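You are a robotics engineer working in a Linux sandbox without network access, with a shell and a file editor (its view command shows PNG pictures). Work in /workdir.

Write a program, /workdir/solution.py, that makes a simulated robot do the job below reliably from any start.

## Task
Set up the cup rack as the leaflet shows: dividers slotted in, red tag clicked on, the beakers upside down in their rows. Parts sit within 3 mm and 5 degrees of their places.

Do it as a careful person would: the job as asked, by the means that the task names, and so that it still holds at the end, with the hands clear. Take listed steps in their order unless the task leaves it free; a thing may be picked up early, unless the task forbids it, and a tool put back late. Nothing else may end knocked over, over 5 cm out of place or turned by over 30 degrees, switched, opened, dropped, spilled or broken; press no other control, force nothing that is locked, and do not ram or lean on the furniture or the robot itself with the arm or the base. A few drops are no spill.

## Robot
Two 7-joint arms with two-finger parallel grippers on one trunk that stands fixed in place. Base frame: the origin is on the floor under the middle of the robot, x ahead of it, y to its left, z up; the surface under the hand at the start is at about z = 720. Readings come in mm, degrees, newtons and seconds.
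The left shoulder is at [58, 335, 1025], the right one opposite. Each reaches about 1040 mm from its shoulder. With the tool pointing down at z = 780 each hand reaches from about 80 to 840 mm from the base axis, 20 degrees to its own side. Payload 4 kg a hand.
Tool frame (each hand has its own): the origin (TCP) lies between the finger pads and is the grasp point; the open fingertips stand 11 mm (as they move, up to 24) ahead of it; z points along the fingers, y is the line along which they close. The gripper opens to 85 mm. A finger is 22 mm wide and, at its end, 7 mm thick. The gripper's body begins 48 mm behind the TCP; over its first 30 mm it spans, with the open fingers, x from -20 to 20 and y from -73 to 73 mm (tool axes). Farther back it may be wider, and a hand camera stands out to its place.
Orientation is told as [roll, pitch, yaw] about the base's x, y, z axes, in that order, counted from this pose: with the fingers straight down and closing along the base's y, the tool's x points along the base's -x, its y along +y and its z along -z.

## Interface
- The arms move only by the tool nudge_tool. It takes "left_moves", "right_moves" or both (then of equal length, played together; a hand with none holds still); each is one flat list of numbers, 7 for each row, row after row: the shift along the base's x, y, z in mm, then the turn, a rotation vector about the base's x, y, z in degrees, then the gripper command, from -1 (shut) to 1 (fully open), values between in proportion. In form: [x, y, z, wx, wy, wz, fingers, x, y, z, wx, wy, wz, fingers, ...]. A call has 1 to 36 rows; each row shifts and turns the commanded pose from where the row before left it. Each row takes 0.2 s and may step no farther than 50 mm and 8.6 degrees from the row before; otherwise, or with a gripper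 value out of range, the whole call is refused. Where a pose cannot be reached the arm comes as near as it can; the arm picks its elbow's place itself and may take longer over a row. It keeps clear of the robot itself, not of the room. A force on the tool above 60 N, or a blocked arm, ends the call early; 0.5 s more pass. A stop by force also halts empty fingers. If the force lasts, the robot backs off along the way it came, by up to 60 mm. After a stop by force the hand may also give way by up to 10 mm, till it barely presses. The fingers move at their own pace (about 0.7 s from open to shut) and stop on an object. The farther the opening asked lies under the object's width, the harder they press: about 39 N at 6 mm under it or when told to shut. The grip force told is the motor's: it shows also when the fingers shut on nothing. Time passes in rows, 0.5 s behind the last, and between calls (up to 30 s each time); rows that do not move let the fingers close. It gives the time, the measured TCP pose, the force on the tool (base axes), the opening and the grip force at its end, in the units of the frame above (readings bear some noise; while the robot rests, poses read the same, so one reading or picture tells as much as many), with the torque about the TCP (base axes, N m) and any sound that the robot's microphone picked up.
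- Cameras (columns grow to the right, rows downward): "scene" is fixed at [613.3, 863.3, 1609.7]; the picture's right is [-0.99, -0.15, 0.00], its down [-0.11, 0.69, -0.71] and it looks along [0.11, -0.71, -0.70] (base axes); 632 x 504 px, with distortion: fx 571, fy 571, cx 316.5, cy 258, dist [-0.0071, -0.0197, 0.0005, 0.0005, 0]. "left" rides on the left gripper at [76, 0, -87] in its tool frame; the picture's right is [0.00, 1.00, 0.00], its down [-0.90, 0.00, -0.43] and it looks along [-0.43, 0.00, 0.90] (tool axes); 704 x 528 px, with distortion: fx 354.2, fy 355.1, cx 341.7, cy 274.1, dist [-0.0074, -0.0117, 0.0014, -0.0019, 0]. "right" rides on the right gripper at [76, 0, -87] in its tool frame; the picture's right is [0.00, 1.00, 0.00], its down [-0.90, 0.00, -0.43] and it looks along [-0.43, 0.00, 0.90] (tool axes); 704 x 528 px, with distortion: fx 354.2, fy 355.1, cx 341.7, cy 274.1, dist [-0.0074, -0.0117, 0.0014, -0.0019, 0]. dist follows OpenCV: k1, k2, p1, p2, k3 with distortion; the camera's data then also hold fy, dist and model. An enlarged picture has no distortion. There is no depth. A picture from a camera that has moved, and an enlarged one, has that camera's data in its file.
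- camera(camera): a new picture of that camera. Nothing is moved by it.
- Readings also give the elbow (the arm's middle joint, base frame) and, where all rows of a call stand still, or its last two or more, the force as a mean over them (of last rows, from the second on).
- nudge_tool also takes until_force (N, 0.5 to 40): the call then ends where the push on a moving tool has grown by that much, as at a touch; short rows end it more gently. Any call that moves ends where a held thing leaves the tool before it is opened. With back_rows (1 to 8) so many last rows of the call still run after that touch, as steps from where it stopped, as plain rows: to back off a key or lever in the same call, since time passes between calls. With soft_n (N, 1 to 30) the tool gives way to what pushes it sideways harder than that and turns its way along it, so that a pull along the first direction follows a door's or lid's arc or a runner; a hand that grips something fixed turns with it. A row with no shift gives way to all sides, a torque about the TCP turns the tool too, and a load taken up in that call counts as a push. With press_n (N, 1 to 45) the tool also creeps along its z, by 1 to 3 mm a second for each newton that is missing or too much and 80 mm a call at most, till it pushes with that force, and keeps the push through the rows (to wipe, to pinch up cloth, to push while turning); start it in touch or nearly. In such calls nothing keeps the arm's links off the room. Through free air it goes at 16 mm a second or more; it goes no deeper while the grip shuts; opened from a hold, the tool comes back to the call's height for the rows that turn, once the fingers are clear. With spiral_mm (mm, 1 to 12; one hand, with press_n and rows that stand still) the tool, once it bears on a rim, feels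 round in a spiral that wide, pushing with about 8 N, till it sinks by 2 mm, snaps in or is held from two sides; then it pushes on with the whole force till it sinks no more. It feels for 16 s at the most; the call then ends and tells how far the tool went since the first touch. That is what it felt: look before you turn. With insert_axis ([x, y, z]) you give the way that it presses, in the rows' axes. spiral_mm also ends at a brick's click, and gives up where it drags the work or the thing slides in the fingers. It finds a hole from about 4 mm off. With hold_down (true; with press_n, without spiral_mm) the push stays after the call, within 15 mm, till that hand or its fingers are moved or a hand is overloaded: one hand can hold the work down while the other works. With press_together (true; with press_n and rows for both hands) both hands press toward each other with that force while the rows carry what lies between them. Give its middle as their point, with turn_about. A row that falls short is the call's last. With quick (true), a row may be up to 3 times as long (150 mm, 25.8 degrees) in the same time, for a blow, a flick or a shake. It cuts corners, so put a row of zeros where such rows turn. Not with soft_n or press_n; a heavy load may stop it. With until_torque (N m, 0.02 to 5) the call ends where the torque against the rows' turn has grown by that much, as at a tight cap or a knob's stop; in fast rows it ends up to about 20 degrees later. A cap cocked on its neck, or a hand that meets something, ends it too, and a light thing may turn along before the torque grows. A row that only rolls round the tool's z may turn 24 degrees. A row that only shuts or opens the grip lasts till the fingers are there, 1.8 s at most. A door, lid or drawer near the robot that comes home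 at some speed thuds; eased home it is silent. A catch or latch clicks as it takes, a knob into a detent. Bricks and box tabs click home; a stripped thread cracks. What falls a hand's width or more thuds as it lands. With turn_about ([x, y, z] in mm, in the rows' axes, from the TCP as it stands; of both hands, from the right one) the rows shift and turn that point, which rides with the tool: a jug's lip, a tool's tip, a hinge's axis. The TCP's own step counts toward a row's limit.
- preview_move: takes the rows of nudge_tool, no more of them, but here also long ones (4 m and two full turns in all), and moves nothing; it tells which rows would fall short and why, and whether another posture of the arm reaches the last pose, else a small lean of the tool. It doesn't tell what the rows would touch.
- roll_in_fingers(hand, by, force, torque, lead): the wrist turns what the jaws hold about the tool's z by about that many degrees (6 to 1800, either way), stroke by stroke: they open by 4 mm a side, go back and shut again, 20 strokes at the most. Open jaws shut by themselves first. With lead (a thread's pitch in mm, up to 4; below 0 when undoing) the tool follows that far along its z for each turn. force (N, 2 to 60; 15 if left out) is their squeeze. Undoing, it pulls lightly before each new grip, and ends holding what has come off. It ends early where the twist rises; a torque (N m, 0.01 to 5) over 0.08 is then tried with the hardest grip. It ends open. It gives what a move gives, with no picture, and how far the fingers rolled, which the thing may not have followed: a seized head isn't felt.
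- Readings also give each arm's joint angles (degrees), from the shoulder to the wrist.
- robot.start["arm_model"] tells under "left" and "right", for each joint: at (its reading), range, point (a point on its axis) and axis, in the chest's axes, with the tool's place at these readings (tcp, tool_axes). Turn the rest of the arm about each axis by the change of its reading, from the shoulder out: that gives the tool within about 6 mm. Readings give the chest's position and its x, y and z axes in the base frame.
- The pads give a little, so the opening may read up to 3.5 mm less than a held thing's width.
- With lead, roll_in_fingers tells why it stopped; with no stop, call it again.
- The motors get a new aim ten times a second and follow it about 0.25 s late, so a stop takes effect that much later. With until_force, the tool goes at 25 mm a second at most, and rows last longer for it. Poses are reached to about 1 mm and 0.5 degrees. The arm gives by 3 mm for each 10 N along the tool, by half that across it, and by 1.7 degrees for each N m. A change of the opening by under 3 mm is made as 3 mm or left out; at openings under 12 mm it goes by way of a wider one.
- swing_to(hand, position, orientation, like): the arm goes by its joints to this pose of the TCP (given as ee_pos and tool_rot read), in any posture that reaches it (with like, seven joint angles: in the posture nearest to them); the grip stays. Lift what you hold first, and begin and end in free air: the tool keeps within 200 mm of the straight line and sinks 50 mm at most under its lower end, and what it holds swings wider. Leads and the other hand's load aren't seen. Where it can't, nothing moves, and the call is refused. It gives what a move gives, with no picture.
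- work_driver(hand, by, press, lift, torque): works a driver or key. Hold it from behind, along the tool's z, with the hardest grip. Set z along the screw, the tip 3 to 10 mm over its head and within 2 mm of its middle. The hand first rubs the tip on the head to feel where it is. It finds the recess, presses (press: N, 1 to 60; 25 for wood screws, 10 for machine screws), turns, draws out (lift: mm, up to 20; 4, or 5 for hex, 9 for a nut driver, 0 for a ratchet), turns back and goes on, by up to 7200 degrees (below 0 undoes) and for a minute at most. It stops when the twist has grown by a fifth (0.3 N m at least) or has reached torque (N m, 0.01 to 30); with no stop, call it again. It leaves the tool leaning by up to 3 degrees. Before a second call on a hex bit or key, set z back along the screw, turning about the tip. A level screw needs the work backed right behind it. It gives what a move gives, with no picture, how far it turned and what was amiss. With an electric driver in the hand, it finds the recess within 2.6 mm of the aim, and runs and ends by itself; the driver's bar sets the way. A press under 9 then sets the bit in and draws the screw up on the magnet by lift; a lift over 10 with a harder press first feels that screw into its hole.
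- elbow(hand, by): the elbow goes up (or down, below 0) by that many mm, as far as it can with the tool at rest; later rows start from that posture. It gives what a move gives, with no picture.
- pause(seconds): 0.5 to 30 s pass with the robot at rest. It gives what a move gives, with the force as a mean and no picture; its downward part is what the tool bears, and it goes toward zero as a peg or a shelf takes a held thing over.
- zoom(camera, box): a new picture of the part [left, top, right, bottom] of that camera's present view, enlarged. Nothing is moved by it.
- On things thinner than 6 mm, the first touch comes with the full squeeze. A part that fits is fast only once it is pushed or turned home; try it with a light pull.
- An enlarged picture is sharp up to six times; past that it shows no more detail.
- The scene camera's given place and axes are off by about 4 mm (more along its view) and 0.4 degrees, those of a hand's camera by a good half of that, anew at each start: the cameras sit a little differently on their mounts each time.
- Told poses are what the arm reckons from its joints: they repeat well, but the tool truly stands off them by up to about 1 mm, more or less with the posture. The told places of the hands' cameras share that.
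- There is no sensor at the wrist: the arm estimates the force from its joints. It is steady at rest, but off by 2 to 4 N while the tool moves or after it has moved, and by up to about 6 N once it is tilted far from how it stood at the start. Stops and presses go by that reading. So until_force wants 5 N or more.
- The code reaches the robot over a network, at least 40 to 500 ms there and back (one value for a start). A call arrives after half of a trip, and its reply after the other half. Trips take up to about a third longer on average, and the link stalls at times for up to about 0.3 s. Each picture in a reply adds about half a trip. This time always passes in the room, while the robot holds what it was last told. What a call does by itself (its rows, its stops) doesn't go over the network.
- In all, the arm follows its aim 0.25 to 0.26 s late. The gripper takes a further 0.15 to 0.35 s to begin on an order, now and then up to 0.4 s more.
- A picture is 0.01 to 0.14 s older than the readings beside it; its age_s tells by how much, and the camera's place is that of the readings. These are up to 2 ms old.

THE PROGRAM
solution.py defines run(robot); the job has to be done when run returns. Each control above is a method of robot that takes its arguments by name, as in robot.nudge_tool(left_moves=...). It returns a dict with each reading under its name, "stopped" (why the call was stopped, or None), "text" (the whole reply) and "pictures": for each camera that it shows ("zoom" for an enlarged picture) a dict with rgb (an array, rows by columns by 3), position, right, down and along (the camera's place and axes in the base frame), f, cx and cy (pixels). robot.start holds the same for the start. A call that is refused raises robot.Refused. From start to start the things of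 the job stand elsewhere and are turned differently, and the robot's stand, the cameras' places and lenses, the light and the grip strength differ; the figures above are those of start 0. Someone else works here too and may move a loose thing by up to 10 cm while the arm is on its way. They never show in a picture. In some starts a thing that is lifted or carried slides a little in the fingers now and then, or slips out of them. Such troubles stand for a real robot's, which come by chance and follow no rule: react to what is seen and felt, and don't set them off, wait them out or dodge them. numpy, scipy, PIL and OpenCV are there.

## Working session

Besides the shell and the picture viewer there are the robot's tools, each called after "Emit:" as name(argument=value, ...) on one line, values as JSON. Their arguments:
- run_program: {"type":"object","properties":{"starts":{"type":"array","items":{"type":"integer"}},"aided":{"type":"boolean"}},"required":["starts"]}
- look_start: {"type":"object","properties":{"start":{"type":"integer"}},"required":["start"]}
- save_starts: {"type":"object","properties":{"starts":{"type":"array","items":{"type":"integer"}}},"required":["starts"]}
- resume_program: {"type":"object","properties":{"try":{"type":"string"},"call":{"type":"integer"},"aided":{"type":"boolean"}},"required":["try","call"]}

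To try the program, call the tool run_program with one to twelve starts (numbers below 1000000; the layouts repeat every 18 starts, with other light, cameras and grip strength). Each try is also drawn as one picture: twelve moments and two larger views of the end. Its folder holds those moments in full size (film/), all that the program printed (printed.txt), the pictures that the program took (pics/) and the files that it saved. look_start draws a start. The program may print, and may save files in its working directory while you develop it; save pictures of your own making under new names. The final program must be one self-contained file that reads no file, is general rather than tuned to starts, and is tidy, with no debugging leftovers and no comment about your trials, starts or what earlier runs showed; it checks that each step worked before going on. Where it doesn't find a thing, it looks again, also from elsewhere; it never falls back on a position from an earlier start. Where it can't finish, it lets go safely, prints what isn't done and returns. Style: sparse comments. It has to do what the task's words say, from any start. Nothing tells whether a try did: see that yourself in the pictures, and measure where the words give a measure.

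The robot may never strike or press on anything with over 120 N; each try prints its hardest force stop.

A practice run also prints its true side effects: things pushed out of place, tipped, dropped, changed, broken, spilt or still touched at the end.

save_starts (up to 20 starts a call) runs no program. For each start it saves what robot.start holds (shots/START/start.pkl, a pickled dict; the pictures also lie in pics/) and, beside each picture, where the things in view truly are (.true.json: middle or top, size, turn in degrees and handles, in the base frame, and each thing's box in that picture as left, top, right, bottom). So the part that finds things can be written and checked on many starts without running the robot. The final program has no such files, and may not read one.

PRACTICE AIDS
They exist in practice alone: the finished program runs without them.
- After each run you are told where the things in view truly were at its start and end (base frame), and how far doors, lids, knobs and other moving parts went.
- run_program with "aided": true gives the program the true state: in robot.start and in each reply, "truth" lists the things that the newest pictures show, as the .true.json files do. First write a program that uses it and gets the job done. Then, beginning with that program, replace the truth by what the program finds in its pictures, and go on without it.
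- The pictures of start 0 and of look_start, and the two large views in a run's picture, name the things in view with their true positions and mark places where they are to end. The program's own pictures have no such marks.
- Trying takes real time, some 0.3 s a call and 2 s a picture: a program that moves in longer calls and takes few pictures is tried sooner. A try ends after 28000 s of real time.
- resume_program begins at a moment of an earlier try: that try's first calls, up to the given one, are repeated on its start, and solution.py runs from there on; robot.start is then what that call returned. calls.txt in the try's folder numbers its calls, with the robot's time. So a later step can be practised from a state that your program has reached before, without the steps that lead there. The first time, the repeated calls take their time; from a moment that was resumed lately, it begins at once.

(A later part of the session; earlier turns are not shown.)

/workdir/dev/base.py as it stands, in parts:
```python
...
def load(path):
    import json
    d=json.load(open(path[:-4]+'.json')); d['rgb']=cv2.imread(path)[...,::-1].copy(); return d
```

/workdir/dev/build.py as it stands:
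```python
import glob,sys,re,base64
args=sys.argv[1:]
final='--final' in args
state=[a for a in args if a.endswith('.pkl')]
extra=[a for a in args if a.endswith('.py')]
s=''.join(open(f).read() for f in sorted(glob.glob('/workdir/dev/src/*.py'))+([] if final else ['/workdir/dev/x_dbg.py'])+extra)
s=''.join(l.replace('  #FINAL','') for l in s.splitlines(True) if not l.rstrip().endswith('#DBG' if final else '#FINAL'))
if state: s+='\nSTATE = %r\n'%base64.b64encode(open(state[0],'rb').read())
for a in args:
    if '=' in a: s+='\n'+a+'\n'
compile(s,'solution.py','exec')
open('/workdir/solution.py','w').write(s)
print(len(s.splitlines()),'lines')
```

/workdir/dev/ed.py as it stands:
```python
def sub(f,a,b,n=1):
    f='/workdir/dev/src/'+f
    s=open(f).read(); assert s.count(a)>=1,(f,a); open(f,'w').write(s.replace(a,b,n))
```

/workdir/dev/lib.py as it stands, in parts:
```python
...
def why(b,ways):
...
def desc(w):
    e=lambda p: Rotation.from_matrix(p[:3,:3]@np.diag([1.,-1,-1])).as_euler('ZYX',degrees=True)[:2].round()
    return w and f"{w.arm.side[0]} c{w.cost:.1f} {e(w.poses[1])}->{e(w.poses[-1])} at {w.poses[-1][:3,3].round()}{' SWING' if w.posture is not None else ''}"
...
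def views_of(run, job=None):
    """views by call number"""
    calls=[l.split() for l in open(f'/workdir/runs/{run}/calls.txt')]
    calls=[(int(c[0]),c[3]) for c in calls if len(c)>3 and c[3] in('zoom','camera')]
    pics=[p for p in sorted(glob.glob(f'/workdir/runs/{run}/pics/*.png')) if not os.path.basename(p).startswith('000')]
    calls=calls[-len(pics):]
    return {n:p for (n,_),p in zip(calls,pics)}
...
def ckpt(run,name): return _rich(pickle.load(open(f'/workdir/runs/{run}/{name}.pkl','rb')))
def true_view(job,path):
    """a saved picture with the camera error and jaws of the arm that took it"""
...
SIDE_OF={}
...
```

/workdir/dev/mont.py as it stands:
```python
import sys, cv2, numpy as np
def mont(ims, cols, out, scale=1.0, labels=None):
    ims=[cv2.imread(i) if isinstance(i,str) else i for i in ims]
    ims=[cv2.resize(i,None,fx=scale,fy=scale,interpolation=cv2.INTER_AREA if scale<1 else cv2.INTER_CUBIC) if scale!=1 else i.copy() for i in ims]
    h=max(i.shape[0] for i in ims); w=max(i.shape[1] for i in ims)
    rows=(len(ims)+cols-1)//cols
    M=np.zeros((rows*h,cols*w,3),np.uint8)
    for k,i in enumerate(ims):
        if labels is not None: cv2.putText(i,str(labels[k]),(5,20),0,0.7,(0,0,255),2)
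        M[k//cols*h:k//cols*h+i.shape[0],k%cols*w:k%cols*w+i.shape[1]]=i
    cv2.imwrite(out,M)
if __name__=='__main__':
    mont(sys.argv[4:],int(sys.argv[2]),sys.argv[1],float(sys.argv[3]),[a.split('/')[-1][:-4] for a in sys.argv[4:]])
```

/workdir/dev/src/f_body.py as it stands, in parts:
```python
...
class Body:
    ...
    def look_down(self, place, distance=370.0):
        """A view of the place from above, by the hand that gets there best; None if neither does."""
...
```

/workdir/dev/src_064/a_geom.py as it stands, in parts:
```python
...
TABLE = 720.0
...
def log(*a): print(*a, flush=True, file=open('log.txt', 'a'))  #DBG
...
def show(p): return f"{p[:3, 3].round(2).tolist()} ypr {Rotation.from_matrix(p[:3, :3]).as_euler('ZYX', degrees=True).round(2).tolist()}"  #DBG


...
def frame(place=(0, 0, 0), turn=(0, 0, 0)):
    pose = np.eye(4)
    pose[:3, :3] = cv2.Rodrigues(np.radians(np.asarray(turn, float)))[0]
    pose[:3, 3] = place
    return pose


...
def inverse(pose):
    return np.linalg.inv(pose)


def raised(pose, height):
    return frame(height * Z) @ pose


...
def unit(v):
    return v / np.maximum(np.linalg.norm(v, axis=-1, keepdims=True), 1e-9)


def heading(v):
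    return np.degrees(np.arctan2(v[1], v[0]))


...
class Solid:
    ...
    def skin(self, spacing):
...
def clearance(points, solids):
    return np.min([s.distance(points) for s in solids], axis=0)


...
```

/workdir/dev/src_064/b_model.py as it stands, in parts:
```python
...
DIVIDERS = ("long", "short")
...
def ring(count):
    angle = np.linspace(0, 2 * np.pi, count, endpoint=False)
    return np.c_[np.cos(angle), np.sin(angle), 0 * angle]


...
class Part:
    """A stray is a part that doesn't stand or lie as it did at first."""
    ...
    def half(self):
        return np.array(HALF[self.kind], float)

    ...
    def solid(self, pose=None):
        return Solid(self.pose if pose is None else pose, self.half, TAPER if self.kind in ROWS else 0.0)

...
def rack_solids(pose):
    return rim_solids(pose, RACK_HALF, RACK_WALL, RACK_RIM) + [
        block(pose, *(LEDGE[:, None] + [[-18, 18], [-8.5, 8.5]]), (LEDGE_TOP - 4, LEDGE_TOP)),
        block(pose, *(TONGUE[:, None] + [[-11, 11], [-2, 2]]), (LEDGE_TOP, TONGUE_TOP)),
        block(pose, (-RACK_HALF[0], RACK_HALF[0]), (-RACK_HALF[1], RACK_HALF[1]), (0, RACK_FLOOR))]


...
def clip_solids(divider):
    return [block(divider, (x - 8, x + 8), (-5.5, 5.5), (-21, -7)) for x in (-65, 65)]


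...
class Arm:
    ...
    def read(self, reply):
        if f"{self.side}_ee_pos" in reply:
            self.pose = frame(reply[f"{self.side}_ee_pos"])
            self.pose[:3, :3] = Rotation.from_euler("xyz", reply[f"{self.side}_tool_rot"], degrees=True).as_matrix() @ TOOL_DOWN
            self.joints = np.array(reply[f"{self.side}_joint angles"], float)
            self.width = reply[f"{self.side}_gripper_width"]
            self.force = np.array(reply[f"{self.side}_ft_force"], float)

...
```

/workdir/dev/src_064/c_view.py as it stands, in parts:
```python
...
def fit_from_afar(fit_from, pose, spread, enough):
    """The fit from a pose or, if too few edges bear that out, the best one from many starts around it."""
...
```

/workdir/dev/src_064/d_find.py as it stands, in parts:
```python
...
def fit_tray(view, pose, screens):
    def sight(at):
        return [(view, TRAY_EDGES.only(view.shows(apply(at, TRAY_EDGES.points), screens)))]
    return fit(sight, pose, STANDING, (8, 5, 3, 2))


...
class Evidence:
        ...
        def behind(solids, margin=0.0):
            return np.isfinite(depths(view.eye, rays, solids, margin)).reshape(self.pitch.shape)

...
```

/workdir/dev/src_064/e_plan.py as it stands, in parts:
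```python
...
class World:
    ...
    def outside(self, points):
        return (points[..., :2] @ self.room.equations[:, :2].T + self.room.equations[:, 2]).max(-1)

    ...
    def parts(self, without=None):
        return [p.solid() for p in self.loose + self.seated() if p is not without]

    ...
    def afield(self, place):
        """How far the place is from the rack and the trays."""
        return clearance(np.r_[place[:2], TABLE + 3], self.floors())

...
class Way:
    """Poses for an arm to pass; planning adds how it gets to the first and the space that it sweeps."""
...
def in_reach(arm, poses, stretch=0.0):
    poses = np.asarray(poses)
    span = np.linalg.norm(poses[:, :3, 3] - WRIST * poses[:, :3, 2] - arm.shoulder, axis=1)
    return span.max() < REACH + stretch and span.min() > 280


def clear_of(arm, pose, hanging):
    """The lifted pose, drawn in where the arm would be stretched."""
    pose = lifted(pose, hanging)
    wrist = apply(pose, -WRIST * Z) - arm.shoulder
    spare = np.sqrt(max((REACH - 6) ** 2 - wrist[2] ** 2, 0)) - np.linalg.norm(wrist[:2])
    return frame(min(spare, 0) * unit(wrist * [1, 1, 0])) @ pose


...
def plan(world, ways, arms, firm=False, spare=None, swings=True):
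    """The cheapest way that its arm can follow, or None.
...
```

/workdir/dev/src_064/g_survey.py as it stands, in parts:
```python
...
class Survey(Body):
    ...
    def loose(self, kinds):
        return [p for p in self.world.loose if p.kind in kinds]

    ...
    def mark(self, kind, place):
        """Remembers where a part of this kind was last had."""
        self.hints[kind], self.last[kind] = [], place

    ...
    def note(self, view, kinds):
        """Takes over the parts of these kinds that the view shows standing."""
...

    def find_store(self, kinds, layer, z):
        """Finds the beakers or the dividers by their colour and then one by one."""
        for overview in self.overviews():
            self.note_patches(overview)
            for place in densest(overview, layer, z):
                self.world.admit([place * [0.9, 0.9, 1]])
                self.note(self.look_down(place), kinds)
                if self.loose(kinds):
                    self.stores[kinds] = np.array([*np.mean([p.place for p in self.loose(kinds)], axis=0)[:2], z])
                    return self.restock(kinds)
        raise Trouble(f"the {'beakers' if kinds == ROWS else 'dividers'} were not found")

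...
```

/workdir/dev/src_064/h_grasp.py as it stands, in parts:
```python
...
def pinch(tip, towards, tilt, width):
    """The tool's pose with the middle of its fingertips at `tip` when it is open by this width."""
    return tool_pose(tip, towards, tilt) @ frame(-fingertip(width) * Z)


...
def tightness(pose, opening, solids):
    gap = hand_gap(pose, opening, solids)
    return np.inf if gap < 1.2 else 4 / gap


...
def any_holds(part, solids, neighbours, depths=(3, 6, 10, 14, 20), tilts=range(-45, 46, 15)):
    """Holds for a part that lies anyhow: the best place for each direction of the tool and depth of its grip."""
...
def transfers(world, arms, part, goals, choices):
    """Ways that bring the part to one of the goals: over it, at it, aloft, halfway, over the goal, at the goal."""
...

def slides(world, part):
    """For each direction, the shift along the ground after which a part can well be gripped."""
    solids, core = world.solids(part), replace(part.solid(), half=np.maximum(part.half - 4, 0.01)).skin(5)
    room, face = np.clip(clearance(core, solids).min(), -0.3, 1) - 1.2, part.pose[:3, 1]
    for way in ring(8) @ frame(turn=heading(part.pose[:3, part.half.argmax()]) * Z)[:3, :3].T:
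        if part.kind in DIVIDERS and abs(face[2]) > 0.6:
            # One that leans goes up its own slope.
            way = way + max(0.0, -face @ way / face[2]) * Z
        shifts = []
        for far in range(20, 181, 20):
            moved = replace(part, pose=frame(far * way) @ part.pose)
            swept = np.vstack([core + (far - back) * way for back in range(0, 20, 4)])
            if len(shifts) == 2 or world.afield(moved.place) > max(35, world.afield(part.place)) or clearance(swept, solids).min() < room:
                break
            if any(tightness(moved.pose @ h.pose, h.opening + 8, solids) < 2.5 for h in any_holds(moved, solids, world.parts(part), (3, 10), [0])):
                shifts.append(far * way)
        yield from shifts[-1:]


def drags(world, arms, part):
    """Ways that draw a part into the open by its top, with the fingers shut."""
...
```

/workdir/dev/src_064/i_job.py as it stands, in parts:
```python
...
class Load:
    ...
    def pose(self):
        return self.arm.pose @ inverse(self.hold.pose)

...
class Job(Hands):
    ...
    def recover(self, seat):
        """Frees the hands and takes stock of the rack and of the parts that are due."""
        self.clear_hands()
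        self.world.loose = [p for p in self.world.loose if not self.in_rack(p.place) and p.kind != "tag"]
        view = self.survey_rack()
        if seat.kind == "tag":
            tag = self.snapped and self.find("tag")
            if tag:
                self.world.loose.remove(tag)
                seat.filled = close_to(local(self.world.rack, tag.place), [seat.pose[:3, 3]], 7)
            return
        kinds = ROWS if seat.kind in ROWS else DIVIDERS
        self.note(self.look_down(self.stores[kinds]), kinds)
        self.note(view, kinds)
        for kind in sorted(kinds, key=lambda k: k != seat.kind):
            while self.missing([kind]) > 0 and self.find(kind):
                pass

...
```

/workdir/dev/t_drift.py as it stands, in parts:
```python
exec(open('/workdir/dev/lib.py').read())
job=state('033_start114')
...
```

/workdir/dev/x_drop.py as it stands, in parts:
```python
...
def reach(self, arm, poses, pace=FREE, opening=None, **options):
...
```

```bash
cd /workdir && cat > /tmp/t4.py <<'EOF'
exec(open('/workdir/dev/lib.py').read())
job=ckpt('065_start1009','state_092'); w=job.world
old=[p for p in w.loose if p.kind=='short'][0]; w.loose.remove(old); w.clips+=clip_solids(old.pose)
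p=Part('short',pickle.load(open('/tmp/p127.pkl','rb')),True); w.loose.append(p)
print('rack',show(w.rack),'tray',show(w.trays[DIVIDERS]))
solids, core = w.solids(p), replace(p.solid(), half=np.maximum(p.half - 4, 0.01)).skin(5)
print('room',clearance(core, solids).min())
for sgn in (-1,1):
  way=unit(p.pose[:3,0]*[1,1,0]); way*=sgn*np.sign(way[0])
  for far in range(20,181,20):
    moved=replace(p,pose=frame(far*way)@p.pose)
    swept = np.vstack([core + (far - back) * way for back in range(0, 20, 4)])
    hs=[tightness(moved.pose @ h.pose, h.opening + 8, solids) for h in any_holds(moved, solids, w.parts(p), (3, 10), [0])]
    print(sgn,far,'afield %.0f'%w.afield(moved.place),'clear %.1f'%clearance(swept, solids).min(),np.round(hs,1))
d=drags(w,job.arms,p)
for x in d: print(x.arm.side,show(x.poses[1]),'%.1f'%x.cost,in_reach(x.arm,x.poses), w.outside(x.poses[2][:3,3]))
print(plan(w,d,job.arms))
why(job,d)
p1=Part('short',pickle.load(open('/tmp/p109.pkl','rb')),True); w.loose.remove(p); w.loose.append(p1)
hs=list(any_holds(p1,w.solids(p1),w.parts(p1)))
ways=transfers(w,job.arms,p1,[(0.0,p1.pose)],hs); print(len(ways), desc(plan(w,ways,job.arms)))
for h in hs[:40]: print(show(p1.pose@h.pose),'%.1f w %.1f'%(h.cost,h.width),[in_reach(a,[p1.pose@h.pose]) for a in job.arms])
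EOF
python3 /tmp/t4.py 2>&1 | cut -c1-190; sed -n '/^class World/,/def landmarks/p' dev/src/e_plan.py; sed -n '/^def hand_gap/,/^def clear_of/p;/^def track_costs/,/^def led/p' dev/src/e_plan.py
```

```text
rack [709.43, 39.25, 720.28] ypr [-93.25, -0.08, 0.15] tray [729.4, 333.69, 719.38] ypr [0.14, -0.0, -0.0]
room -1.3882162779368343
-1 20 afield 19 clear -2.1 []
-1 40 afield 19 clear -2.1 []
-1 60 afield 18 clear -2.1 [0.9 0.9]
-1 80 afield 17 clear -2.1 [0.9 0.9]
-1 100 afield 15 clear -2.1 [0.9 0.9]
-1 120 afield 14 clear -2.1 [0.9 0.9]
-1 140 afield 13 clear -2.1 [0.9 0.9]
-1 160 afield 25 clear -2.1 [0.9 0.9]
-1 180 afield 43 clear -2.1 [0.9 0.9]
1 20 afield 19 clear -1.2 []
1 40 afield 19 clear -0.1 []
1 60 afield 19 clear 1.0 []
1 80 afield 19 clear 1.5 [0.9 0.9]
1 100 afield 19 clear 1.5 [0.9 0.9]
1 120 afield 24 clear 1.5 [0.9 0.9]
1 140 afield 29 clear 1.5 [0.9 0.9]
1 160 afield 30 clear 1.5 [0.9 0.9]
1 180 afield 38 clear 1.5 [0.9 0.9]
left [720.38, 200.23, 747.5] ypr [90.0, 0.0, 180.0] 8.1 False -136.355361532953
right [720.38, 200.23, 747.5] ypr [90.0, 0.0, 180.0] 8.1 False -136.355361532953
left [720.38, 200.23, 747.5] ypr [-90.0, 0.0, 180.0] 8.1 False -136.355361532953
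right [720.38, 200.23, 747.5] ypr [-90.0, 0.0, 180.0] 8.1 False -136.355361532953
left [720.38, 208.61, 749.78] ypr [-90.0, -20.0, 180.0] 8.5 False -136.08818525900313
right [720.38, 208.61, 749.78] ypr [-90.0, -20.0, 180.0] 8.5 False -136.08818525900313
left [760.72, 198.09, 747.5] ypr [90.0, 0.0, 180.0] 7.6 False -96.10032534716254
right [760.72, 198.09, 747.5] ypr [90.0, 0.0, 180.0] 7.6 False -96.10032534716254
left [760.72, 198.09, 747.5] ypr [-90.0, 0.0, 180.0] 7.6 False -96.10032534716254
right [760.72, 198.09, 747.5] ypr [-90.0, 0.0, 180.0] 7.6 False -96.10032534716254
left [760.72, 206.47, 749.78] ypr [-90.0, -20.0, 180.0] 8.1 False -95.83314907321267
right [760.72, 206.47, 749.78] ypr [-90.0, -20.0, 180.0] 8.1 False -95.83314907321267
None
0 None
[871.53, 171.84, 762.27] ypr [34.55, 29.7, -124.77] 16.6 w 3.0 [np.False_, np.False_]
[869.43, 173.39, 760.78] ypr [34.55, 29.7, -124.77] 15.2 w 3.0 [np.False_, np.False_]
[853.81, 167.94, 766.39] ypr [21.43, 20.51, -130.38] 13.9 w 3.0 [np.False_, np.False_]
[852.34, 169.81, 764.57] ypr [21.43, 20.51, -130.38] 12.3 w 3.0 [np.False_, np.False_]
[850.39, 172.32, 762.14] ypr [21.43, 20.51, -130.38] 11.3 w 3.0 [np.False_, np.False_]
[848.43, 174.82, 759.71] ypr [21.43, 20.51, -130.38] 10.6 w 3.0 [np.False_, np.False_]
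[869.7, 170.08, 764.02] ypr [9.86, 10.45, -133.48] 15.5 w 3.0 [np.False_, np.False_]
[868.96, 172.16, 761.99] ypr [9.86, 10.45, -133.48] 14.5 w 3.0 [np.False_, np.False_]
[867.97, 174.93, 759.28] ypr [9.86, 10.45, -133.48] 13.9 w 3.0 [np.False_, np.False_]
[866.98, 177.71, 756.58] ypr [9.86, 10.45, -133.48] 13.6 w 3.0 [np.False_, np.False_]
[865.5, 181.87, 752.52] ypr [9.86, 10.45, -133.48] 13.2 w 3.0 [np.False_, np.False_]
[853.58, 168.56, 765.78] ypr [-0.96, 0.0, -134.48] 13.7 w 3.0 [np.False_, np.False_]
[853.61, 170.7, 763.68] ypr [-0.96, 0.0, -134.48] 12.6 w 3.0 [np.False_, np.False_]
[853.66, 173.55, 760.88] ypr [-0.96, 0.0, -134.48] 12.1 w 3.0 [np.False_, np.False_]
[853.71, 176.4, 758.07] ypr [-0.96, 0.0, -134.48] 11.9 w 3.0 [np.False_, np.False_]
[853.78, 180.69, 753.87] ypr [-0.96, 0.0, -134.48] 11.7 w 3.0 [np.False_, np.False_]
[853.58, 168.56, 765.78] ypr [179.04, 0.0, 134.48] 13.7 w 3.0 [np.False_, np.False_]
[853.61, 170.7, 763.68] ypr [179.04, 0.0, 134.48] 12.6 w 3.0 [np.False_, np.False_]
[853.66, 173.55, 760.88] ypr [179.04, 0.0, 134.48] 12.1 w 3.0 [np.False_, np.False_]
[853.71, 176.4, 758.07] ypr [179.04, 0.0, 134.48] 11.9 w 3.0 [np.False_, np.False_]
[853.78, 180.69, 753.87] ypr [179.04, 0.0, 134.48] 11.7 w 3.0 [np.False_, np.False_]
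[869.7, 170.08, 764.02] ypr [-170.14, -10.45, 133.48] 15.5 w 3.0 [np.False_, np.False_]
[868.96, 172.16, 761.99] ypr [-170.14, -10.45, 133.48] 14.5 w 3.0 [np.False_, np.False_]
[867.97, 174.93, 759.28] ypr [-170.14, -10.45, 133.48] 13.9 w 3.0 [np.False_, np.False_]
[866.98, 177.71, 756.58] ypr [-170.14, -10.45, 133.48] 13.6 w 3.0 [np.False_, np.False_]
[865.5, 181.87, 752.52] ypr [-170.14, -10.45, 133.48] 13.2 w 3.0 [np.False_, np.False_]
[853.81, 167.94, 766.39] ypr [-158.57, -20.51, 130.38] 13.9 w 3.0 [np.False_, np.False_]
[852.34, 169.81, 764.57] ypr [-158.57, -20.51, 130.38] 12.3 w 3.0 [np.False_, np.False_]
[850.39, 172.32, 762.14] ypr [-158.57, -20.51, 130.38] 11.3 w 3.0 [np.False_, np.False_]
[848.43, 174.82, 759.71] ypr [-158.57, -20.51, 130.38] 10.6 w 3.0 [np.False_, np.False_]
[871.53, 171.84, 762.27] ypr [-145.45, -29.7, 124.77] 16.6 w 3.0 [np.False_, np.False_]
[869.43, 173.39, 760.78] ypr [-145.45, -29.7, 124.77] 15.2 w 3.0 [np.False_, np.False_]
class World:
    """What is known of the things on the table, and the room that the arms may use."""

    def __init__(self, arms):
        self.rack, self.trays, self.clips = None, {}, []
        self.loose, self.seats, self.tried, self.drawn = [], list(seats()), [], []
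        self.room = ConvexHull(np.vstack([circles(a.now[0], BEAD_RADII - 15) for a in arms]))
        self.admit([a.shoulder for a in arms])

    def admit(self, places):
        """Walls aren't seen, so the arms keep to where they stood and to the things' surroundings."""
        self.room = ConvexHull(np.vstack([self.room.points[self.room.vertices], circles(places, 125)]))

    def outside(self, points):
        return (points[..., :2] @ self.room.equations[:, :2].T + self.room.equations[:, 2]).max(-1)

    def seated(self):
        return [Part(s.kind, self.rack @ s.pose) for s in self.seats if s.filled]

    def landmarks(self):
def hand_gap(pose, opening, solids):
    points = apply(pose, hand_skin(round(opening)))
    points = points[points[:, 2] < HIGH + 20]
    near = [s for s in solids if len(points) and s.distance(points[::17]).min() < 25]
    return clearance(points, near).min() if near else 20.0


def lifted(pose, hanging=0.0):
    """The pose, raised till the hand and what hangs from it can pass over everything."""
    box = grid((-40, 102), (-75, 75), (-180, -82))
    lowest = apply(pose, np.vstack([box, grid((-12, 12), (-56, 56), [25])]))[:, 2].min()
    return raised(pose, max(0.0, HIGH + hanging - lowest))


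@dataclass(eq=False)
class Way:
    """Poses for an arm to pass; planning adds how it gets to the first and the space that it sweeps."""
    arm: Arm
    poses: list
    cost: float = 0.0
    about: object = None
    lead: list = None
    posture: np.ndarray = None
    beads: np.ndarray = None


def in_reach(arm, poses, stretch=0.0):
    poses = np.asarray(poses)
    span = np.linalg.norm(poses[:, :3, 3] - WRIST * poses[:, :3, 2] - arm.shoulder, axis=1)
    return span.max() < REACH + stretch and span.min() > 280


def clear_of(arm, pose, hanging):
def track_costs(world, arm, tracks, obstacle):
    """What each run of joint angles costs (infinite where it isn't safe), and its beads."""
    beads = arm.beads(tracks.reshape(-1, 7)).reshape(*tracks.shape[:2], -1, 3)
    steps = abs(np.diff(tracks, axis=1)).max(-1)
    slack, bend = arm.slack(tracks).min(1), tracks[:, 1:, 3].min(1)
    gaps = clearance(beads, TRUNK) - BEAD_RADII
    beyond = world.outside(beads) + BEAD_RADII
    links, hand = beyond[..., :8].max(2) + ELBOW_ROOM, beyond[..., 8:].max(2)
    stray = np.maximum(*[d.max(1) - np.maximum(d[:, 0], 10) for d in (links, hand)])
    low = beads[..., 2] - BEAD_RADII < HIGH - 15
    low[..., 8:14] = False
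    if low.any():
        gaps[low] = np.minimum(gaps[low], clearance(beads[low], world.solids()) - np.broadcast_to(BEAD_RADII, low.shape)[low])
    gap = gaps[:, 1:].min((1, 2))
    near = bead_gaps(beads.reshape(-1, *beads.shape[2:]), obstacle).reshape(len(tracks), -1).min(1)
    elbow, wrist = (beads[:, -1, i] - arm.shoulder for i in (3, 7))
    swivel = abs((elbow * unit(np.cross(wrist, Z))).sum(1))
    cost = (0.01 * steps.sum(1) + 0.1 * np.maximum(25 - slack, 0) + 0.05 * np.maximum(25 - gap, 0) + 0.004 * swivel +
            0.05 * np.maximum(steps.max(1) - 20, 0) + 0.4 * np.maximum(stray, 0) + 0.06 * np.maximum(35 - bend, 0))
    safe = (slack > min(4, arm.slack(arm.joints) - 1)) & (gap > np.minimum(0, gaps[:, 0].min(1) - 2))
    inside = (stray < 40) & (hand.max(1) < np.maximum(hand[:, 0] + 3, 48))
    return np.where(safe & inside & (steps.max(1) < 45), cost, np.inf), near, beads


def plan(world, ways, arms, firm=False, spare=None, swings=True):
    """The cheapest way that its arm can follow, or None.

    The other arm bars the way if `firm`; otherwise it can be moved aside. The way has to end clear of `spare`.
    """
    ways = sorted((w for w in ways if in_reach(w.arm, w.poses)), key=lambda w: w.cost)
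    best = Way(None, [], np.inf)
    for swing, arm in itertools.product((False, True)[:1 + swings], arms):
        own = [w for w in ways if w.arm is arm]
        other = arms[arm is arms[0]]
        for batch in (own[i:i + 30] for i in range(0, min(len(own), 30 if swing else 150), 30)):
            if batch[0].cost + 6 * swing + 1 > best.cost:
                break
            tried, tracks, reached = (swung if swing else led)(arm, batch)
            if not tried:
                continue
            costs, near, beads = track_costs(world, arm, tracks, other.now)
            costs += [w.cost + 6 * swing for w in tried] + np.where(near > min(25, bead_gaps(arm.now, other.now).min() - 2), 0, np.inf if firm else 1.5)
            if spare is not None:
                costs[bead_gaps(beads[:, -1], spare).min(1) < 40] = np.inf
            k = np.argmin(np.where(reached, costs, np.inf))
            if reached[k] and costs[k] < best.cost:
                cargo = [apply(pose, arm.cargo) for pose in arm.chain(tracks[k])[0]]
                best = replace(tried[k], cost=costs[k], beads=np.vstack([beads[k], *cargo]))
    return best if best.arm else None


def led(arm, ways):
```

```bash
cd /workdir && python3 - <<'EOF'
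import glob,cv2,numpy as np,os
fs=[]
for s in range(1005,1017):
    if s==1009: continue
    pics=sorted(p for p in glob.glob(f'runs/064_start{s}/pics/*.png') if 'zoom' not in p and 'scene' not in p)
    im=cv2.imread(pics[-1]); im=im[20:380,130:590]
    cv2.putText(im,str(s),(4,22),0,0.8,(0,0,255),2); fs.append(im)
fs.append(np.zeros_like(fs[0]))
cv2.imwrite('/tmp/m.png',np.vstack([np.hstack(fs[i:i+4]) for i in range(0,12,4)]))
EOF
```

```text
(no output)
```

View /tmp/m.png

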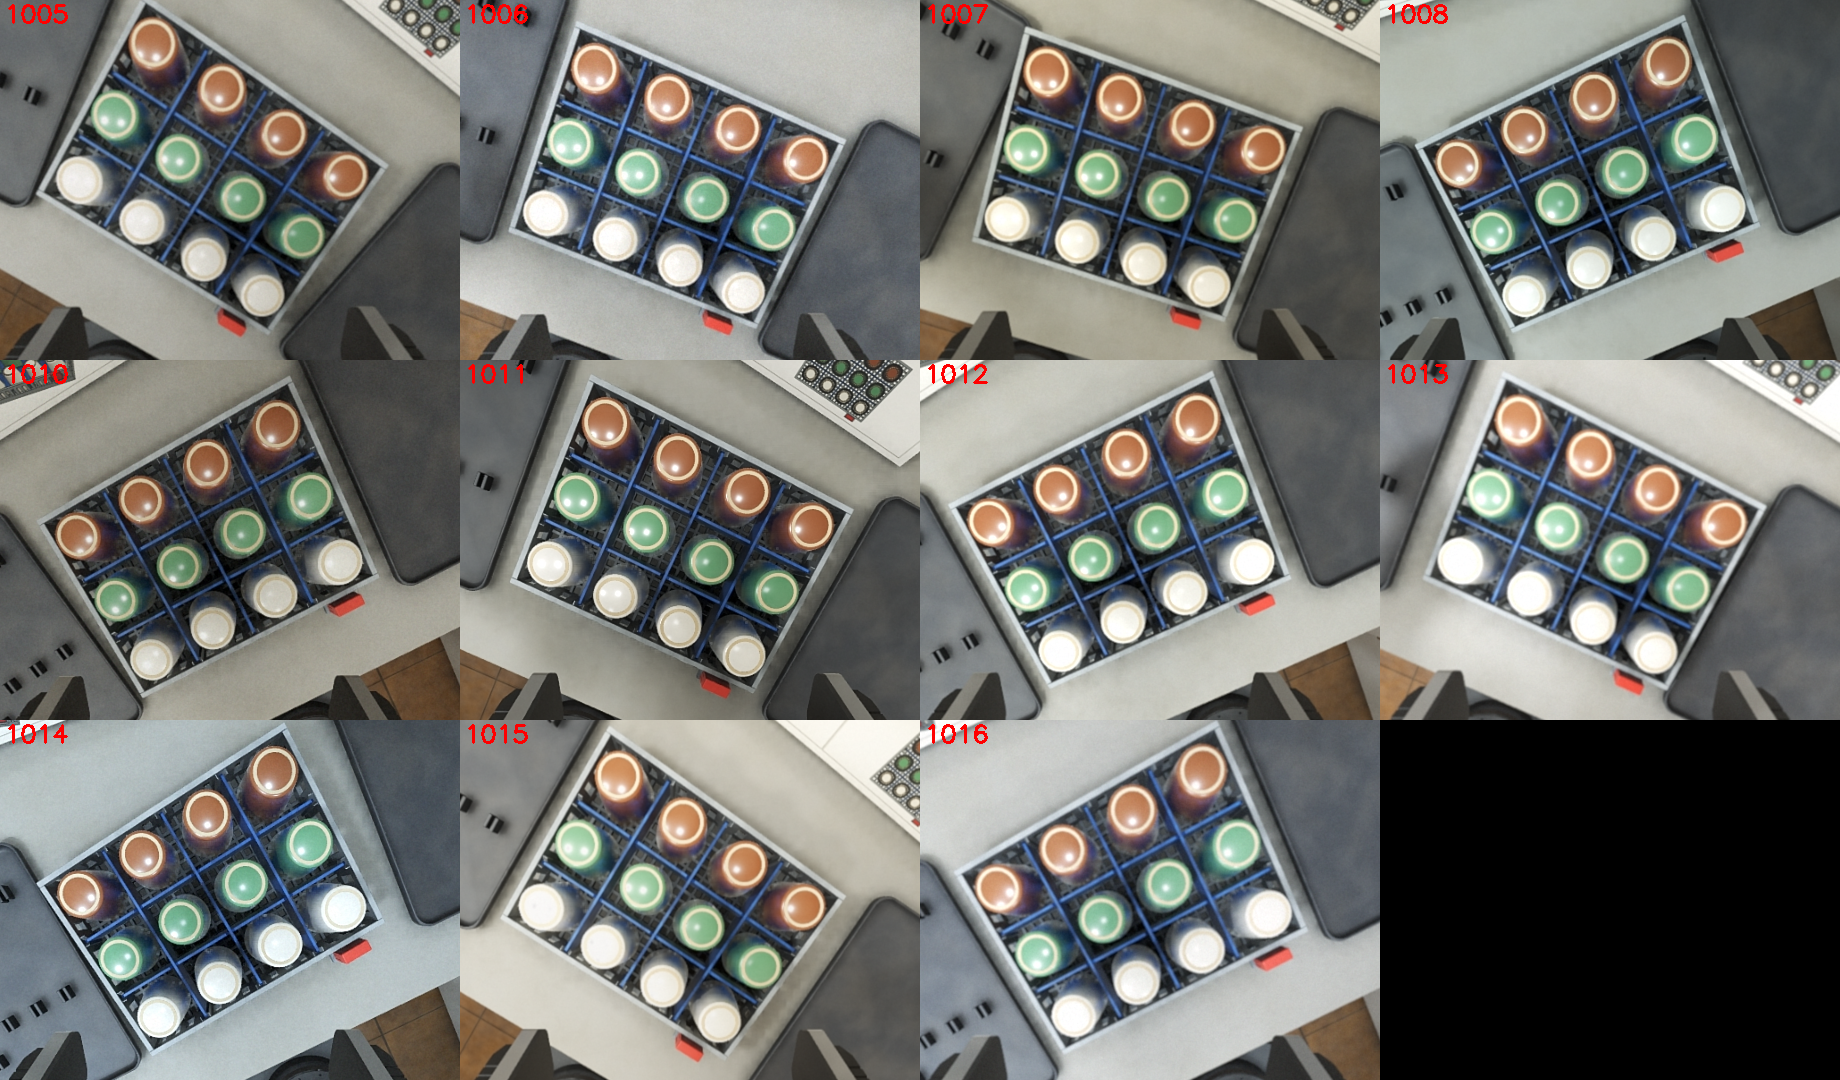

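```bash
cd /workdir && python3 - <<'EOF'
s=open('dev/src/h_grasp.py').read()
i=s.index('def slides(')
s=s[:i]+'''def accessible(world, arms, part, solids):
    """Whether there is a roomy hold within reach."""
    grips = ((part.pose @ hold.pose, hold.opening + 8) for hold in any_holds(part, solids, [], (3, 10), (0, -30, 30)))
    return any(any(in_reach(arm, [tool]) for arm in arms) and tightness(tool, opening, solids) < 2.5 for tool, opening in grips)


def slides(world, arms, part):
    """For each direction, a shift along the ground and its cost, which is nil if the part can then well be gripped."""
    play = 8 if part.kind in DIVIDERS else 4
    solids, core = world.solids(part), replace(part.solid(), half=np.maximum(part.half - play, 0.01)).skin(5)
    room, face = np.clip(clearance(core, solids).min(), -0.3, 1) - 0.9, part.pose[:3, 1]
    for way in ring(8) @ frame(turn=heading(part.pose[:3, part.half.argmax()]) * Z)[:3, :3].T:
        if part.kind in DIVIDERS and abs(face[2]) > 0.6:
            # One that leans goes up its own slope.
            way = way + max(0.0, -face @ way / face[2]) * Z
        possible, useful = [], []
        for far in range(20, 181, 20):
            moved = replace(part, pose=frame(far * way) @ part.pose)
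            swept = np.vstack([core + (far - back) * way for back in range(0, 20, 4)])
            if len(useful) == 2 or world.afield(moved.place) > max(35, world.afield(part.place)) or clearance(swept, solids).min() < room:
                break
            possible.append((far * way, 10))
            if accessible(world, arms, moved, solids):
                useful.append((far * way, 0))
        yield from useful[-1:] or possible[:3][-1:]


def drags(world, arms, part):
    """Ways that draw a part into the open by its top, with the fingers shut."""
    solids, skin, ways = world.solids(part), part.solid().skin(4), []
    for shift, effort in slides(world, arms, part):
        # Drawn towards the robot it stays clear of what stands behind.
        effort += (1.5 * np.linalg.norm(shift) + shift @ unit(part.place * [1, 1, 0])) / 40
        effort += sum(2 * (unit(shift) @ earlier) ** 4 + unit(shift) @ earlier for earlier in world.drawn)
        for ahead, turn, tilt in itertools.product((-0.6, 0, 0.4), range(0, 360, 45), (0, 20)):
            spot = part.place + ahead * np.ptp(skin @ unit(shift)) / 2 * unit(shift)
            near = skin[np.linalg.norm((skin - spot)[:, :2], axis=1) < 10]
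            tip = (*spot[:2], near[:, 2].max(initial=TABLE) + 11 * np.sin(np.radians(tilt)))
            touch = pinch(tip, heading(shift) + turn, tilt, 0)
            cost = max(tightness(frame(share * shift) @ touch, 0, solids) for share in (0, 0.5, 1)) + tilt / 20 - ahead
            if len(near) and cost < np.inf:
                ways += [Way(arm, [clear_of(arm, raised(touch, 40), 0), touch, frame(shift) @ touch], cost + effort) for arm in arms]
    return ways
'''
s=s.replace('''def accessible(world, arms, part, solids):
    """Whether there is a roomy hold within reach."""
    grips = ((part.pose @ hold.pose, hold.opening + 8) for hold in any_holds(part, solids, [], (3, 10), (0, -30, 30)))''','''def accessible(arms, part, solids, neighbours):
    """Whether there is a roomy hold within reach."""
    grips = ((part.pose @ hold.pose, hold.opening + 8) for hold in any_holds(part, solids, neighbours, (3, 10), (0, -30, 30)))''').replace('accessible(world, arms, moved, solids)','accessible(arms, moved, solids, world.parts(part))').replace("-0.3, 1) - 0.9","-0.3, 1) - 1.2")
open('dev/src/h_grasp.py','w').write(s)
EOF
cat > /tmp/t5.py <<'EOF'
exec(open('/workdir/dev/lib.py').read())
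job=ckpt('065_start1009','state_092'); w=job.world
old=[p for p in w.loose if p.kind=='short'][0]; w.loose.remove(old); w.clips+=clip_solids(old.pose)
for f in (109,127):
    p=Part('short',pickle.load(open(f'/tmp/p{f}.pkl','rb')),True); w.loose.append(p)
    t=time.time()
    print([(s.round().tolist(),c) for s,c in slides(w,job.arms,p)],time.time()-t)
    d=drags(w,job.arms,p); b=plan(w,d,job.arms); print(len(d),desc(b), b and b.poses[1][:3,3].round())
    w.drawn=[unit((b.poses[2]-b.poses[1])[:3,3])]*2
    d=drags(w,job.arms,p); b=plan(w,d,job.arms); print(len(d),desc(b), b and b.poses[1][:3,3].round())
    w.drawn=[]
    w.loose.remove(p)
EOF
python3 /tmp/t5.py; cat dev/x_drop.py
```

```text
[([-100.0, 1.0, 0.0], 0), ([60.0, -1.0, 0.0], 10)] 13.02703046798706
138 l c3.4 [89.  0.]->[89.  0.] at [617. 202. 771.] [717. 201. 771.]
138 l c9.4 [89.  0.]->[89.  0.] at [617. 202. 771.] [717. 201. 771.]
[([-80.0, 4.0, 0.0], 0), ([60.0, -3.0, 0.0], 10)] 6.666296005249023
32 l c3.5 [87.  0.]->[87.  0.] at [600. 207. 747.] [680. 202. 747.]
32 l c9.5 [87.  0.]->[87.  0.] at [600. 207. 747.] [680. 202. 747.]

# artificial slips: DROPS maps a seat name to the share of the carry at which the part is let go
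_reach, _fill = Hands.reach, Job.fill
def fill(self, seat, parts):
    self.seat_name = seat.name
    return _fill(self, seat, parts)
def reach(self, arm, poses, pace=FREE, opening=None, **options):
    name = getattr(self, 'seat_name', None)
    if self.load and self.load.path and poses[0] is self.load.path[0] and name in DROPS:
        poses = self.load.path
        share = DROPS.pop(name)
        if share is None: share = np.random.default_rng(int(abs(self.robot.start['left_ee_pos'][0]) * 10) + self.calls).uniform(0, 3)
        k = min(int(share), 2)
        stop = between(([arm.aim] + poses)[k], poses[k], share - k)
        _reach(self, arm, poses[:k] + [stop], pace)
        log('DROP', name, share, show(self.load.pose))
        squeeze = arm.opening
        self.move(arm, [arm.aim], opening=arm.width + 12)
        self.move(arm, [arm.aim], opening=squeeze)
        raise Trouble('artificial drop')
    return _reach(self, arm, poses, pace, opening, **options)
Hands.reach, Job.fill = reach, fill
```

```bash
cd /workdir && cat > /tmp/x_lost.py <<'EOF'

_begin = begin
def begin(robot):
    job = _begin(robot); w = job.world
    old = [p for p in w.loose if p.kind == 'short'][0]; w.loose.remove(old); w.clips += clip_solids(old.pose)
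    job.mark('short', np.array([757., 200, 735]))
    for a in job.arms: a.aim, a.opening = a.pose, a.width
    globals()['RECOVER'] = True
    return job
EOF
python3 dev/build.py /tmp/x_lost.py runs/065_start1009/state_092.pkl 'UNTIL="left short divider"' 'PATIENCE=7'
```

```text
2634 lines
```

Emit:
resume_program(try="064_start1009", call=122, aided=true)

```text
start 1009: the program ran to its end; ended at 568 s after 102 calls; force stops 0; side effects: none; picture: runs/066_start1009/film.png
truly, at the start (base frame, mm): 
truly, at the end (base frame, mm): 
left short divider: it had to be freed first
left short divider: it had to be freed first
left short divider: it had to be freed first
not done: red tag, brown beaker 1, brown beaker 2, brown beaker 3, brown beaker 4, green beaker 1, green beaker 2, green beaker 3, green beaker 4, white beaker 1, white beaker 2, white beaker 3, white beaker 4
```

```bash
cd /workdir && grep -v "^  #\|study\|^     \[\|side view" runs/066_start1009/log.txt | cut -c1-190; grep -A5 "^drag" runs/066_start1009/log.txt | grep press_n | cut -c1-140; python3 - <<'EOF'
exec(open('/workdir/dev/lib.py').read())
import re
V=views_of('066_start1009')
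ns=[n for n in sorted(V) if 'zoom' in V[n]]
print(ns)
os.system('python3 dev/mont.py /tmp/m.png 4 0.55 '+' '.join(V[n] for n in ns[:12]))
EOF
```

```text
CHECKPOINT 0
  rack [710.05, 36.94, 719.95] ypr [-93.02, -0.13, 0.19] share 0.95
  divider shares [np.float64(0.77)]
noted []
  divider shares [np.float64(0.7), np.float64(0.84), np.float64(0.8), np.float64(1.0)]
noted []
found short [721.07, 201.23, 721.5] ypr [-3.18, -0.0, 90.0] stray mouth 86.81974573736962
drag [680.74, 203.47, 747.5] ypr [-93.18, 0.0, -180.0] [-20.    1.1   0. ]
TROUBLE left short divider: it had to be freed first
CHECKPOINT 16
  rack [709.95, 36.66, 720.16] ypr [-93.0, -0.14, 0.22] share 0.95
  divider shares [np.float64(0.76)]
noted []
  divider shares [np.float64(0.65), np.float64(0.91), np.float64(0.99), np.float64(0.81)]
noted []
found short [707.29, 201.89, 721.5] ypr [-3.01, -0.0, 90.0] stray mouth 86.99342798174503
drag [666.95, 204.01, 747.5] ypr [-93.01, 0.0, 180.0] [-20.   1.   0.]
TROUBLE left short divider: it had to be freed first
CHECKPOINT 34
  rack [709.84, 36.78, 719.86] ypr [-92.96, -0.13, 0.24] share 0.96
  divider shares [np.float64(0.76)]
noted []
  divider shares [np.float64(0.68), np.float64(0.93), np.float64(0.8), np.float64(0.99)]
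noted []
found short [690.96, 202.74, 721.5] ypr [176.95, -0.0, -90.0] stray mouth 86.94996793308309
drag [690.96, 202.74, 747.5] ypr [-93.05, 0.0, -180.0] [-59.9   3.2   0. ]
TROUBLE left short divider: it had to be freed first
CHECKPOINT 52
  rack [709.72, 36.47, 719.79] ypr [-92.92, -0.15, 0.13] share 0.96
  divider shares [np.float64(0.77)]
noted []
  divider shares [np.float64(0.65), np.float64(0.97), np.float64(0.81), np.float64(1.0)]
noted []
found short [638.7, 205.53, 721.5] ypr [-2.3, -0.0, 90.0] stray mouth 87.70115726084342
take short left cost 18.2 [638.7, 205.53, 721.5] ypr [-2.3, -0.0, 90.0] -> [639.33, 205.58, 721.52] ypr [-2.33, -0.0, 90.0] share 1.00 hold [-97.0, 21.17, 0.0] ypr [-0.0, 0.0, 90.0] 42.0
  gripped at 500.2
hand over [644.79, 27.36, 1064.9] ypr [20.27, -10.7, 38.77] [-10.35, 0.0, 22.85] ypr [0.0, -25.0, 180.0]
  in the air [-2.84, -4.15, -1.17] ypr [-2.84, 0.2, -0.39] 0.9433962264150944
  notches 5.2 -1.1
  rack [705.29, 39.92, 718.32] ypr [-93.32, -0.36, -0.15] share 0.87
  rack [709.97, 36.55, 721.26] ypr [-92.91, -0.26, 0.17] share 0.84
  held [0.22, -0.41, -2.34] ypr [-0.27, -0.18, -0.03] share 0.95 views 2
  notches 1.0 -0.3
  height -1.7108954702194978
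  rack [704.77, 40.0, 718.36] ypr [-93.09, -0.2, -0.27] share 0.90
  rack [709.13, 37.0, 720.93] ypr [-92.8, -0.04, 0.1] share 0.85
seated left short divider [-0.16, -0.43, -0.38] ypr [-0.35, -0.0, -0.26] share 0.84
  #14 315.4 move left 4 rows to [661.9 205.  747.1] off [ 2.7 -0.7  0.1] 0.51 w 0.0 F [ 5.  -1.2  4. ] q [  4.  60. -16.  67.  17.  54.  72.
  #32 381.6 move left 4 rows to [647.7 204.6 747. ] off [ 2.8 -0.4  0.1] 0.61 w 0.0 F [ 5.4 -1.3  7. ] q [  3.  59. -19.  70.  21.  53.  67.
  #50 445.3 move left 12 rows to [632.5 206.  747.2] off [3.1 0.  0.1] 0.71 w 0.0 F [4.6 0.1 8.8] q [  2.  58. -19.  74.  21.  51.  67.] {'p
[128, 130, 132, 146, 148, 150, 164, 166, 168, 183, 185, 187, 212, 222]
```

View /tmp/m.png

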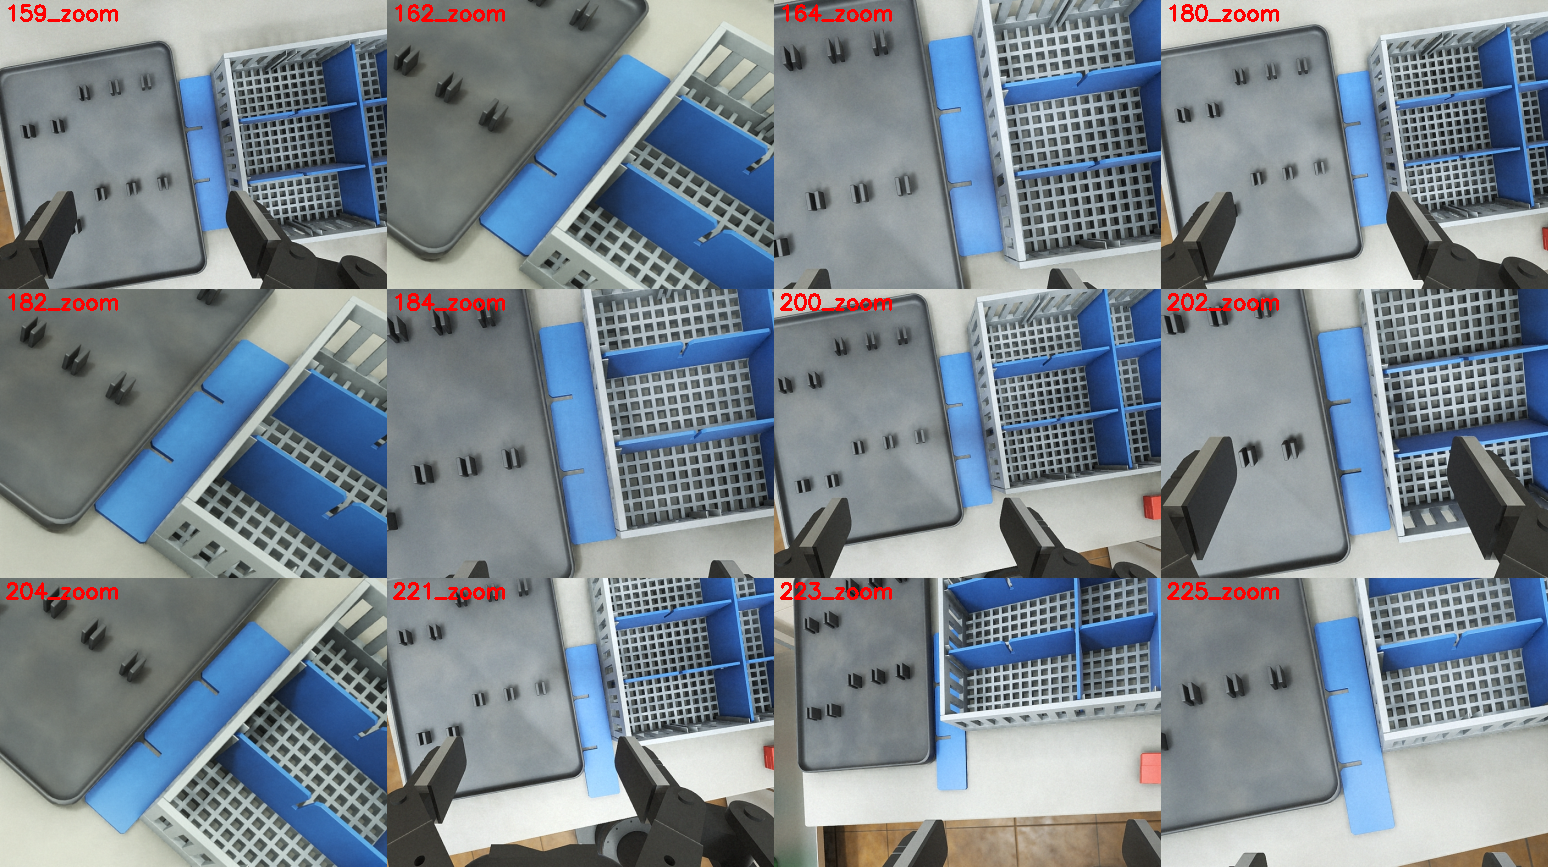

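```bash
cd /workdir && cat > /tmp/t6.py <<'EOF'
exec(open('/workdir/dev/lib.py').read())
job=ckpt('065_start1009','state_092'); w=job.world
old=w.trays[DIVIDERS]; print('old',show(old))
for run,ns in (('064_start1009',(6,107,125,135)),('066_start1009',(126,144,162,181))):
    V=views_of(run)
    for n in ns:
        if n not in V: print(n,'no'); continue
        SIDE_OF[V[n]]='left'; v=true_view(job,V[n])
        pose,share=fit_from_afar(lambda at: fit_tray(v, at, rack_solids(w.rack)), old, (8,8,0,0,0,3), 0.6)
        print(run,n,os.path.basename(V[n]),show(pose),'%.2f'%share)
EOF
python3 /tmp/t6.py
```

```text
old [729.4, 333.69, 719.38] ypr [0.14, -0.0, -0.0]
064_start1009 6 008_left.png [729.16, 333.83, 718.93] ypr [0.12, -0.0, -0.0] 0.90
064_start1009 107 133_left.png [729.42, 333.78, 719.03] ypr [0.2, -0.0, 0.0] 0.92
064_start1009 125 155_left.png [726.8, 339.92, 719.1] ypr [-1.61, -0.0, 0.0] 0.93
064_start1009 135 167_left.png [726.73, 339.6, 719.1] ypr [-1.63, -0.0, 0.0] 0.91
066_start1009 126 157_left.png [726.77, 340.0, 719.11] ypr [-1.6, -0.0, -0.0] 0.93
066_start1009 144 177_left.png [726.56, 339.78, 718.91] ypr [-1.64, -0.0, 0.0] 0.90
066_start1009 162 197_left.png [726.73, 340.09, 718.99] ypr [-1.65, -0.0, 0.0] 0.91
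066_start1009 181 218_left.png [726.7, 339.84, 718.99] ypr [-1.79, -0.0, -0.0] 0.92
```

```bash
cd /workdir && python3 - <<'EOF'
exec(open('dev/ed.py').read())
sub('g_survey.py','''    def find_store(self, kinds, layer, z):''','''    def refit_tray(self, view, kinds):
        """Follows a tray that has been nudged, with its clips."""
        world, old = self.world, self.world.trays[kinds]
        screens = world.parts() + rack_solids(world.rack)
        pose, share = fit_from_afar(lambda at: fit_tray(view, at, screens), old, (8, 8, 0, 0, 0, 3), 0.7)
        log("  tray", show(old), show(pose), share)  #DBG
        if share > 0.7:
            world.trays[kinds] = pose
            if kinds == DIVIDERS:
                world.clips = [replace(clip, pose=pose @ inverse(old) @ clip.pose) for clip in world.clips]

    def find_store(self, kinds, layer, z):''')
sub('i_job.py','''        self.note(self.look_down(self.stores[kinds]), kinds)
        self.note(view, kinds)
''','''        store = self.look_down(self.stores[kinds])
        if store and kinds in self.world.trays:
            self.refit_tray(store, kinds)
        self.note(store, kinds)
        self.note(view, kinds)
''')
EOF
python3 dev/build.py /tmp/x_lost.py runs/065_start1009/state_092.pkl 'UNTIL="left short divider"' 'PATIENCE=7'; cat dev/rep.py
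```

```text
2648 lines
import sys,glob,re
for d in sorted(sum([glob.glob(f'/workdir/runs/{a}*') for a in sys.argv[1:]],[])):
    L=open(d+'/log.txt').read().splitlines()
    print('==',d.split('/')[-1], [l for l in L if l.startswith('  #')][-1][:14])
    offs=[]; g=0
    for i,l in enumerate(L):
        if l.startswith('seated'):
            v=eval(re.search(r'\[.*?\]',l).group(0)); sh=float(l[-4:])
            n=l.split(' [')[0][7:]
            offs.append(f"{n.split()[0][0]}{n.split()[1][0] if 'beaker' not in n else ''}{(v[0]**2+v[1]**2)**.5:.1f}"+(f"/z{v[2]:.1f}" if 'beaker' not in n else '')+(f"({sh})" if sh<0.8 else ''))
        if l.startswith('  gripped'): g=float(l.split()[-1])
        if 'left the tool' in l and l.startswith('  #'): print('    slip after',round(float(l.split()[1])-g,1),'s')
        if 'it sank and bears' in l: offs.append('SPIRAL'); continue
        if l.startswith(('TROUBLE','TRUE')) and 'left the tool' not in l or l.startswith('  #') and 'left the tool' in l or ('heard' in l and 'snap' not in l) or (l.startswith('  #') and 'stopped' in l and 'as much as was asked' not in l):
            print('   ',re.sub(r'q \[.*?\]','',l)[:200])
        if l.startswith('  held'):
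            v=eval(re.search(r'\[.*?\]',l).group(0)); r=eval(re.findall(r'\[.*?\]',l)[1])
            if max(map(abs,v))>3.5 or max(map(abs,r))>3 or float(l.split("share")[1][:5])<0.75: print('   ',l)
    print('   ',' '.join(offs))
    p=open(d+'/printed.txt').read()
    if 'Traceback' in p: print('   ',p.strip().splitlines()[-3:])
```

Emit:
resume_program(try="064_start1009", call=103, aided=true)

```text
start 1009: the program ran to its end; ended at 450 s after 84 calls; force stops 0; side effects: none; picture: runs/067_start1009/film.png
truly, at the start (base frame, mm): 
truly, at the end (base frame, mm): 
left short divider: it had to be freed first
left short divider: it had to be freed first
not done: red tag, brown beaker 1, brown beaker 2, brown beaker 3, brown beaker 4, green beaker 1, green beaker 2, green beaker 3, green beaker 4, white beaker 1, white beaker 2, white beaker 3, white beaker 4
```

```bash
cd /workdir && python3 dev/build.py dev/x_drop.py 'DROPS={"front long divider":None,"right short divider":None,"left short divider":None}' 'UNTIL="left short divider"' 'PATIENCE=9'
```

```text
2661 lines
```

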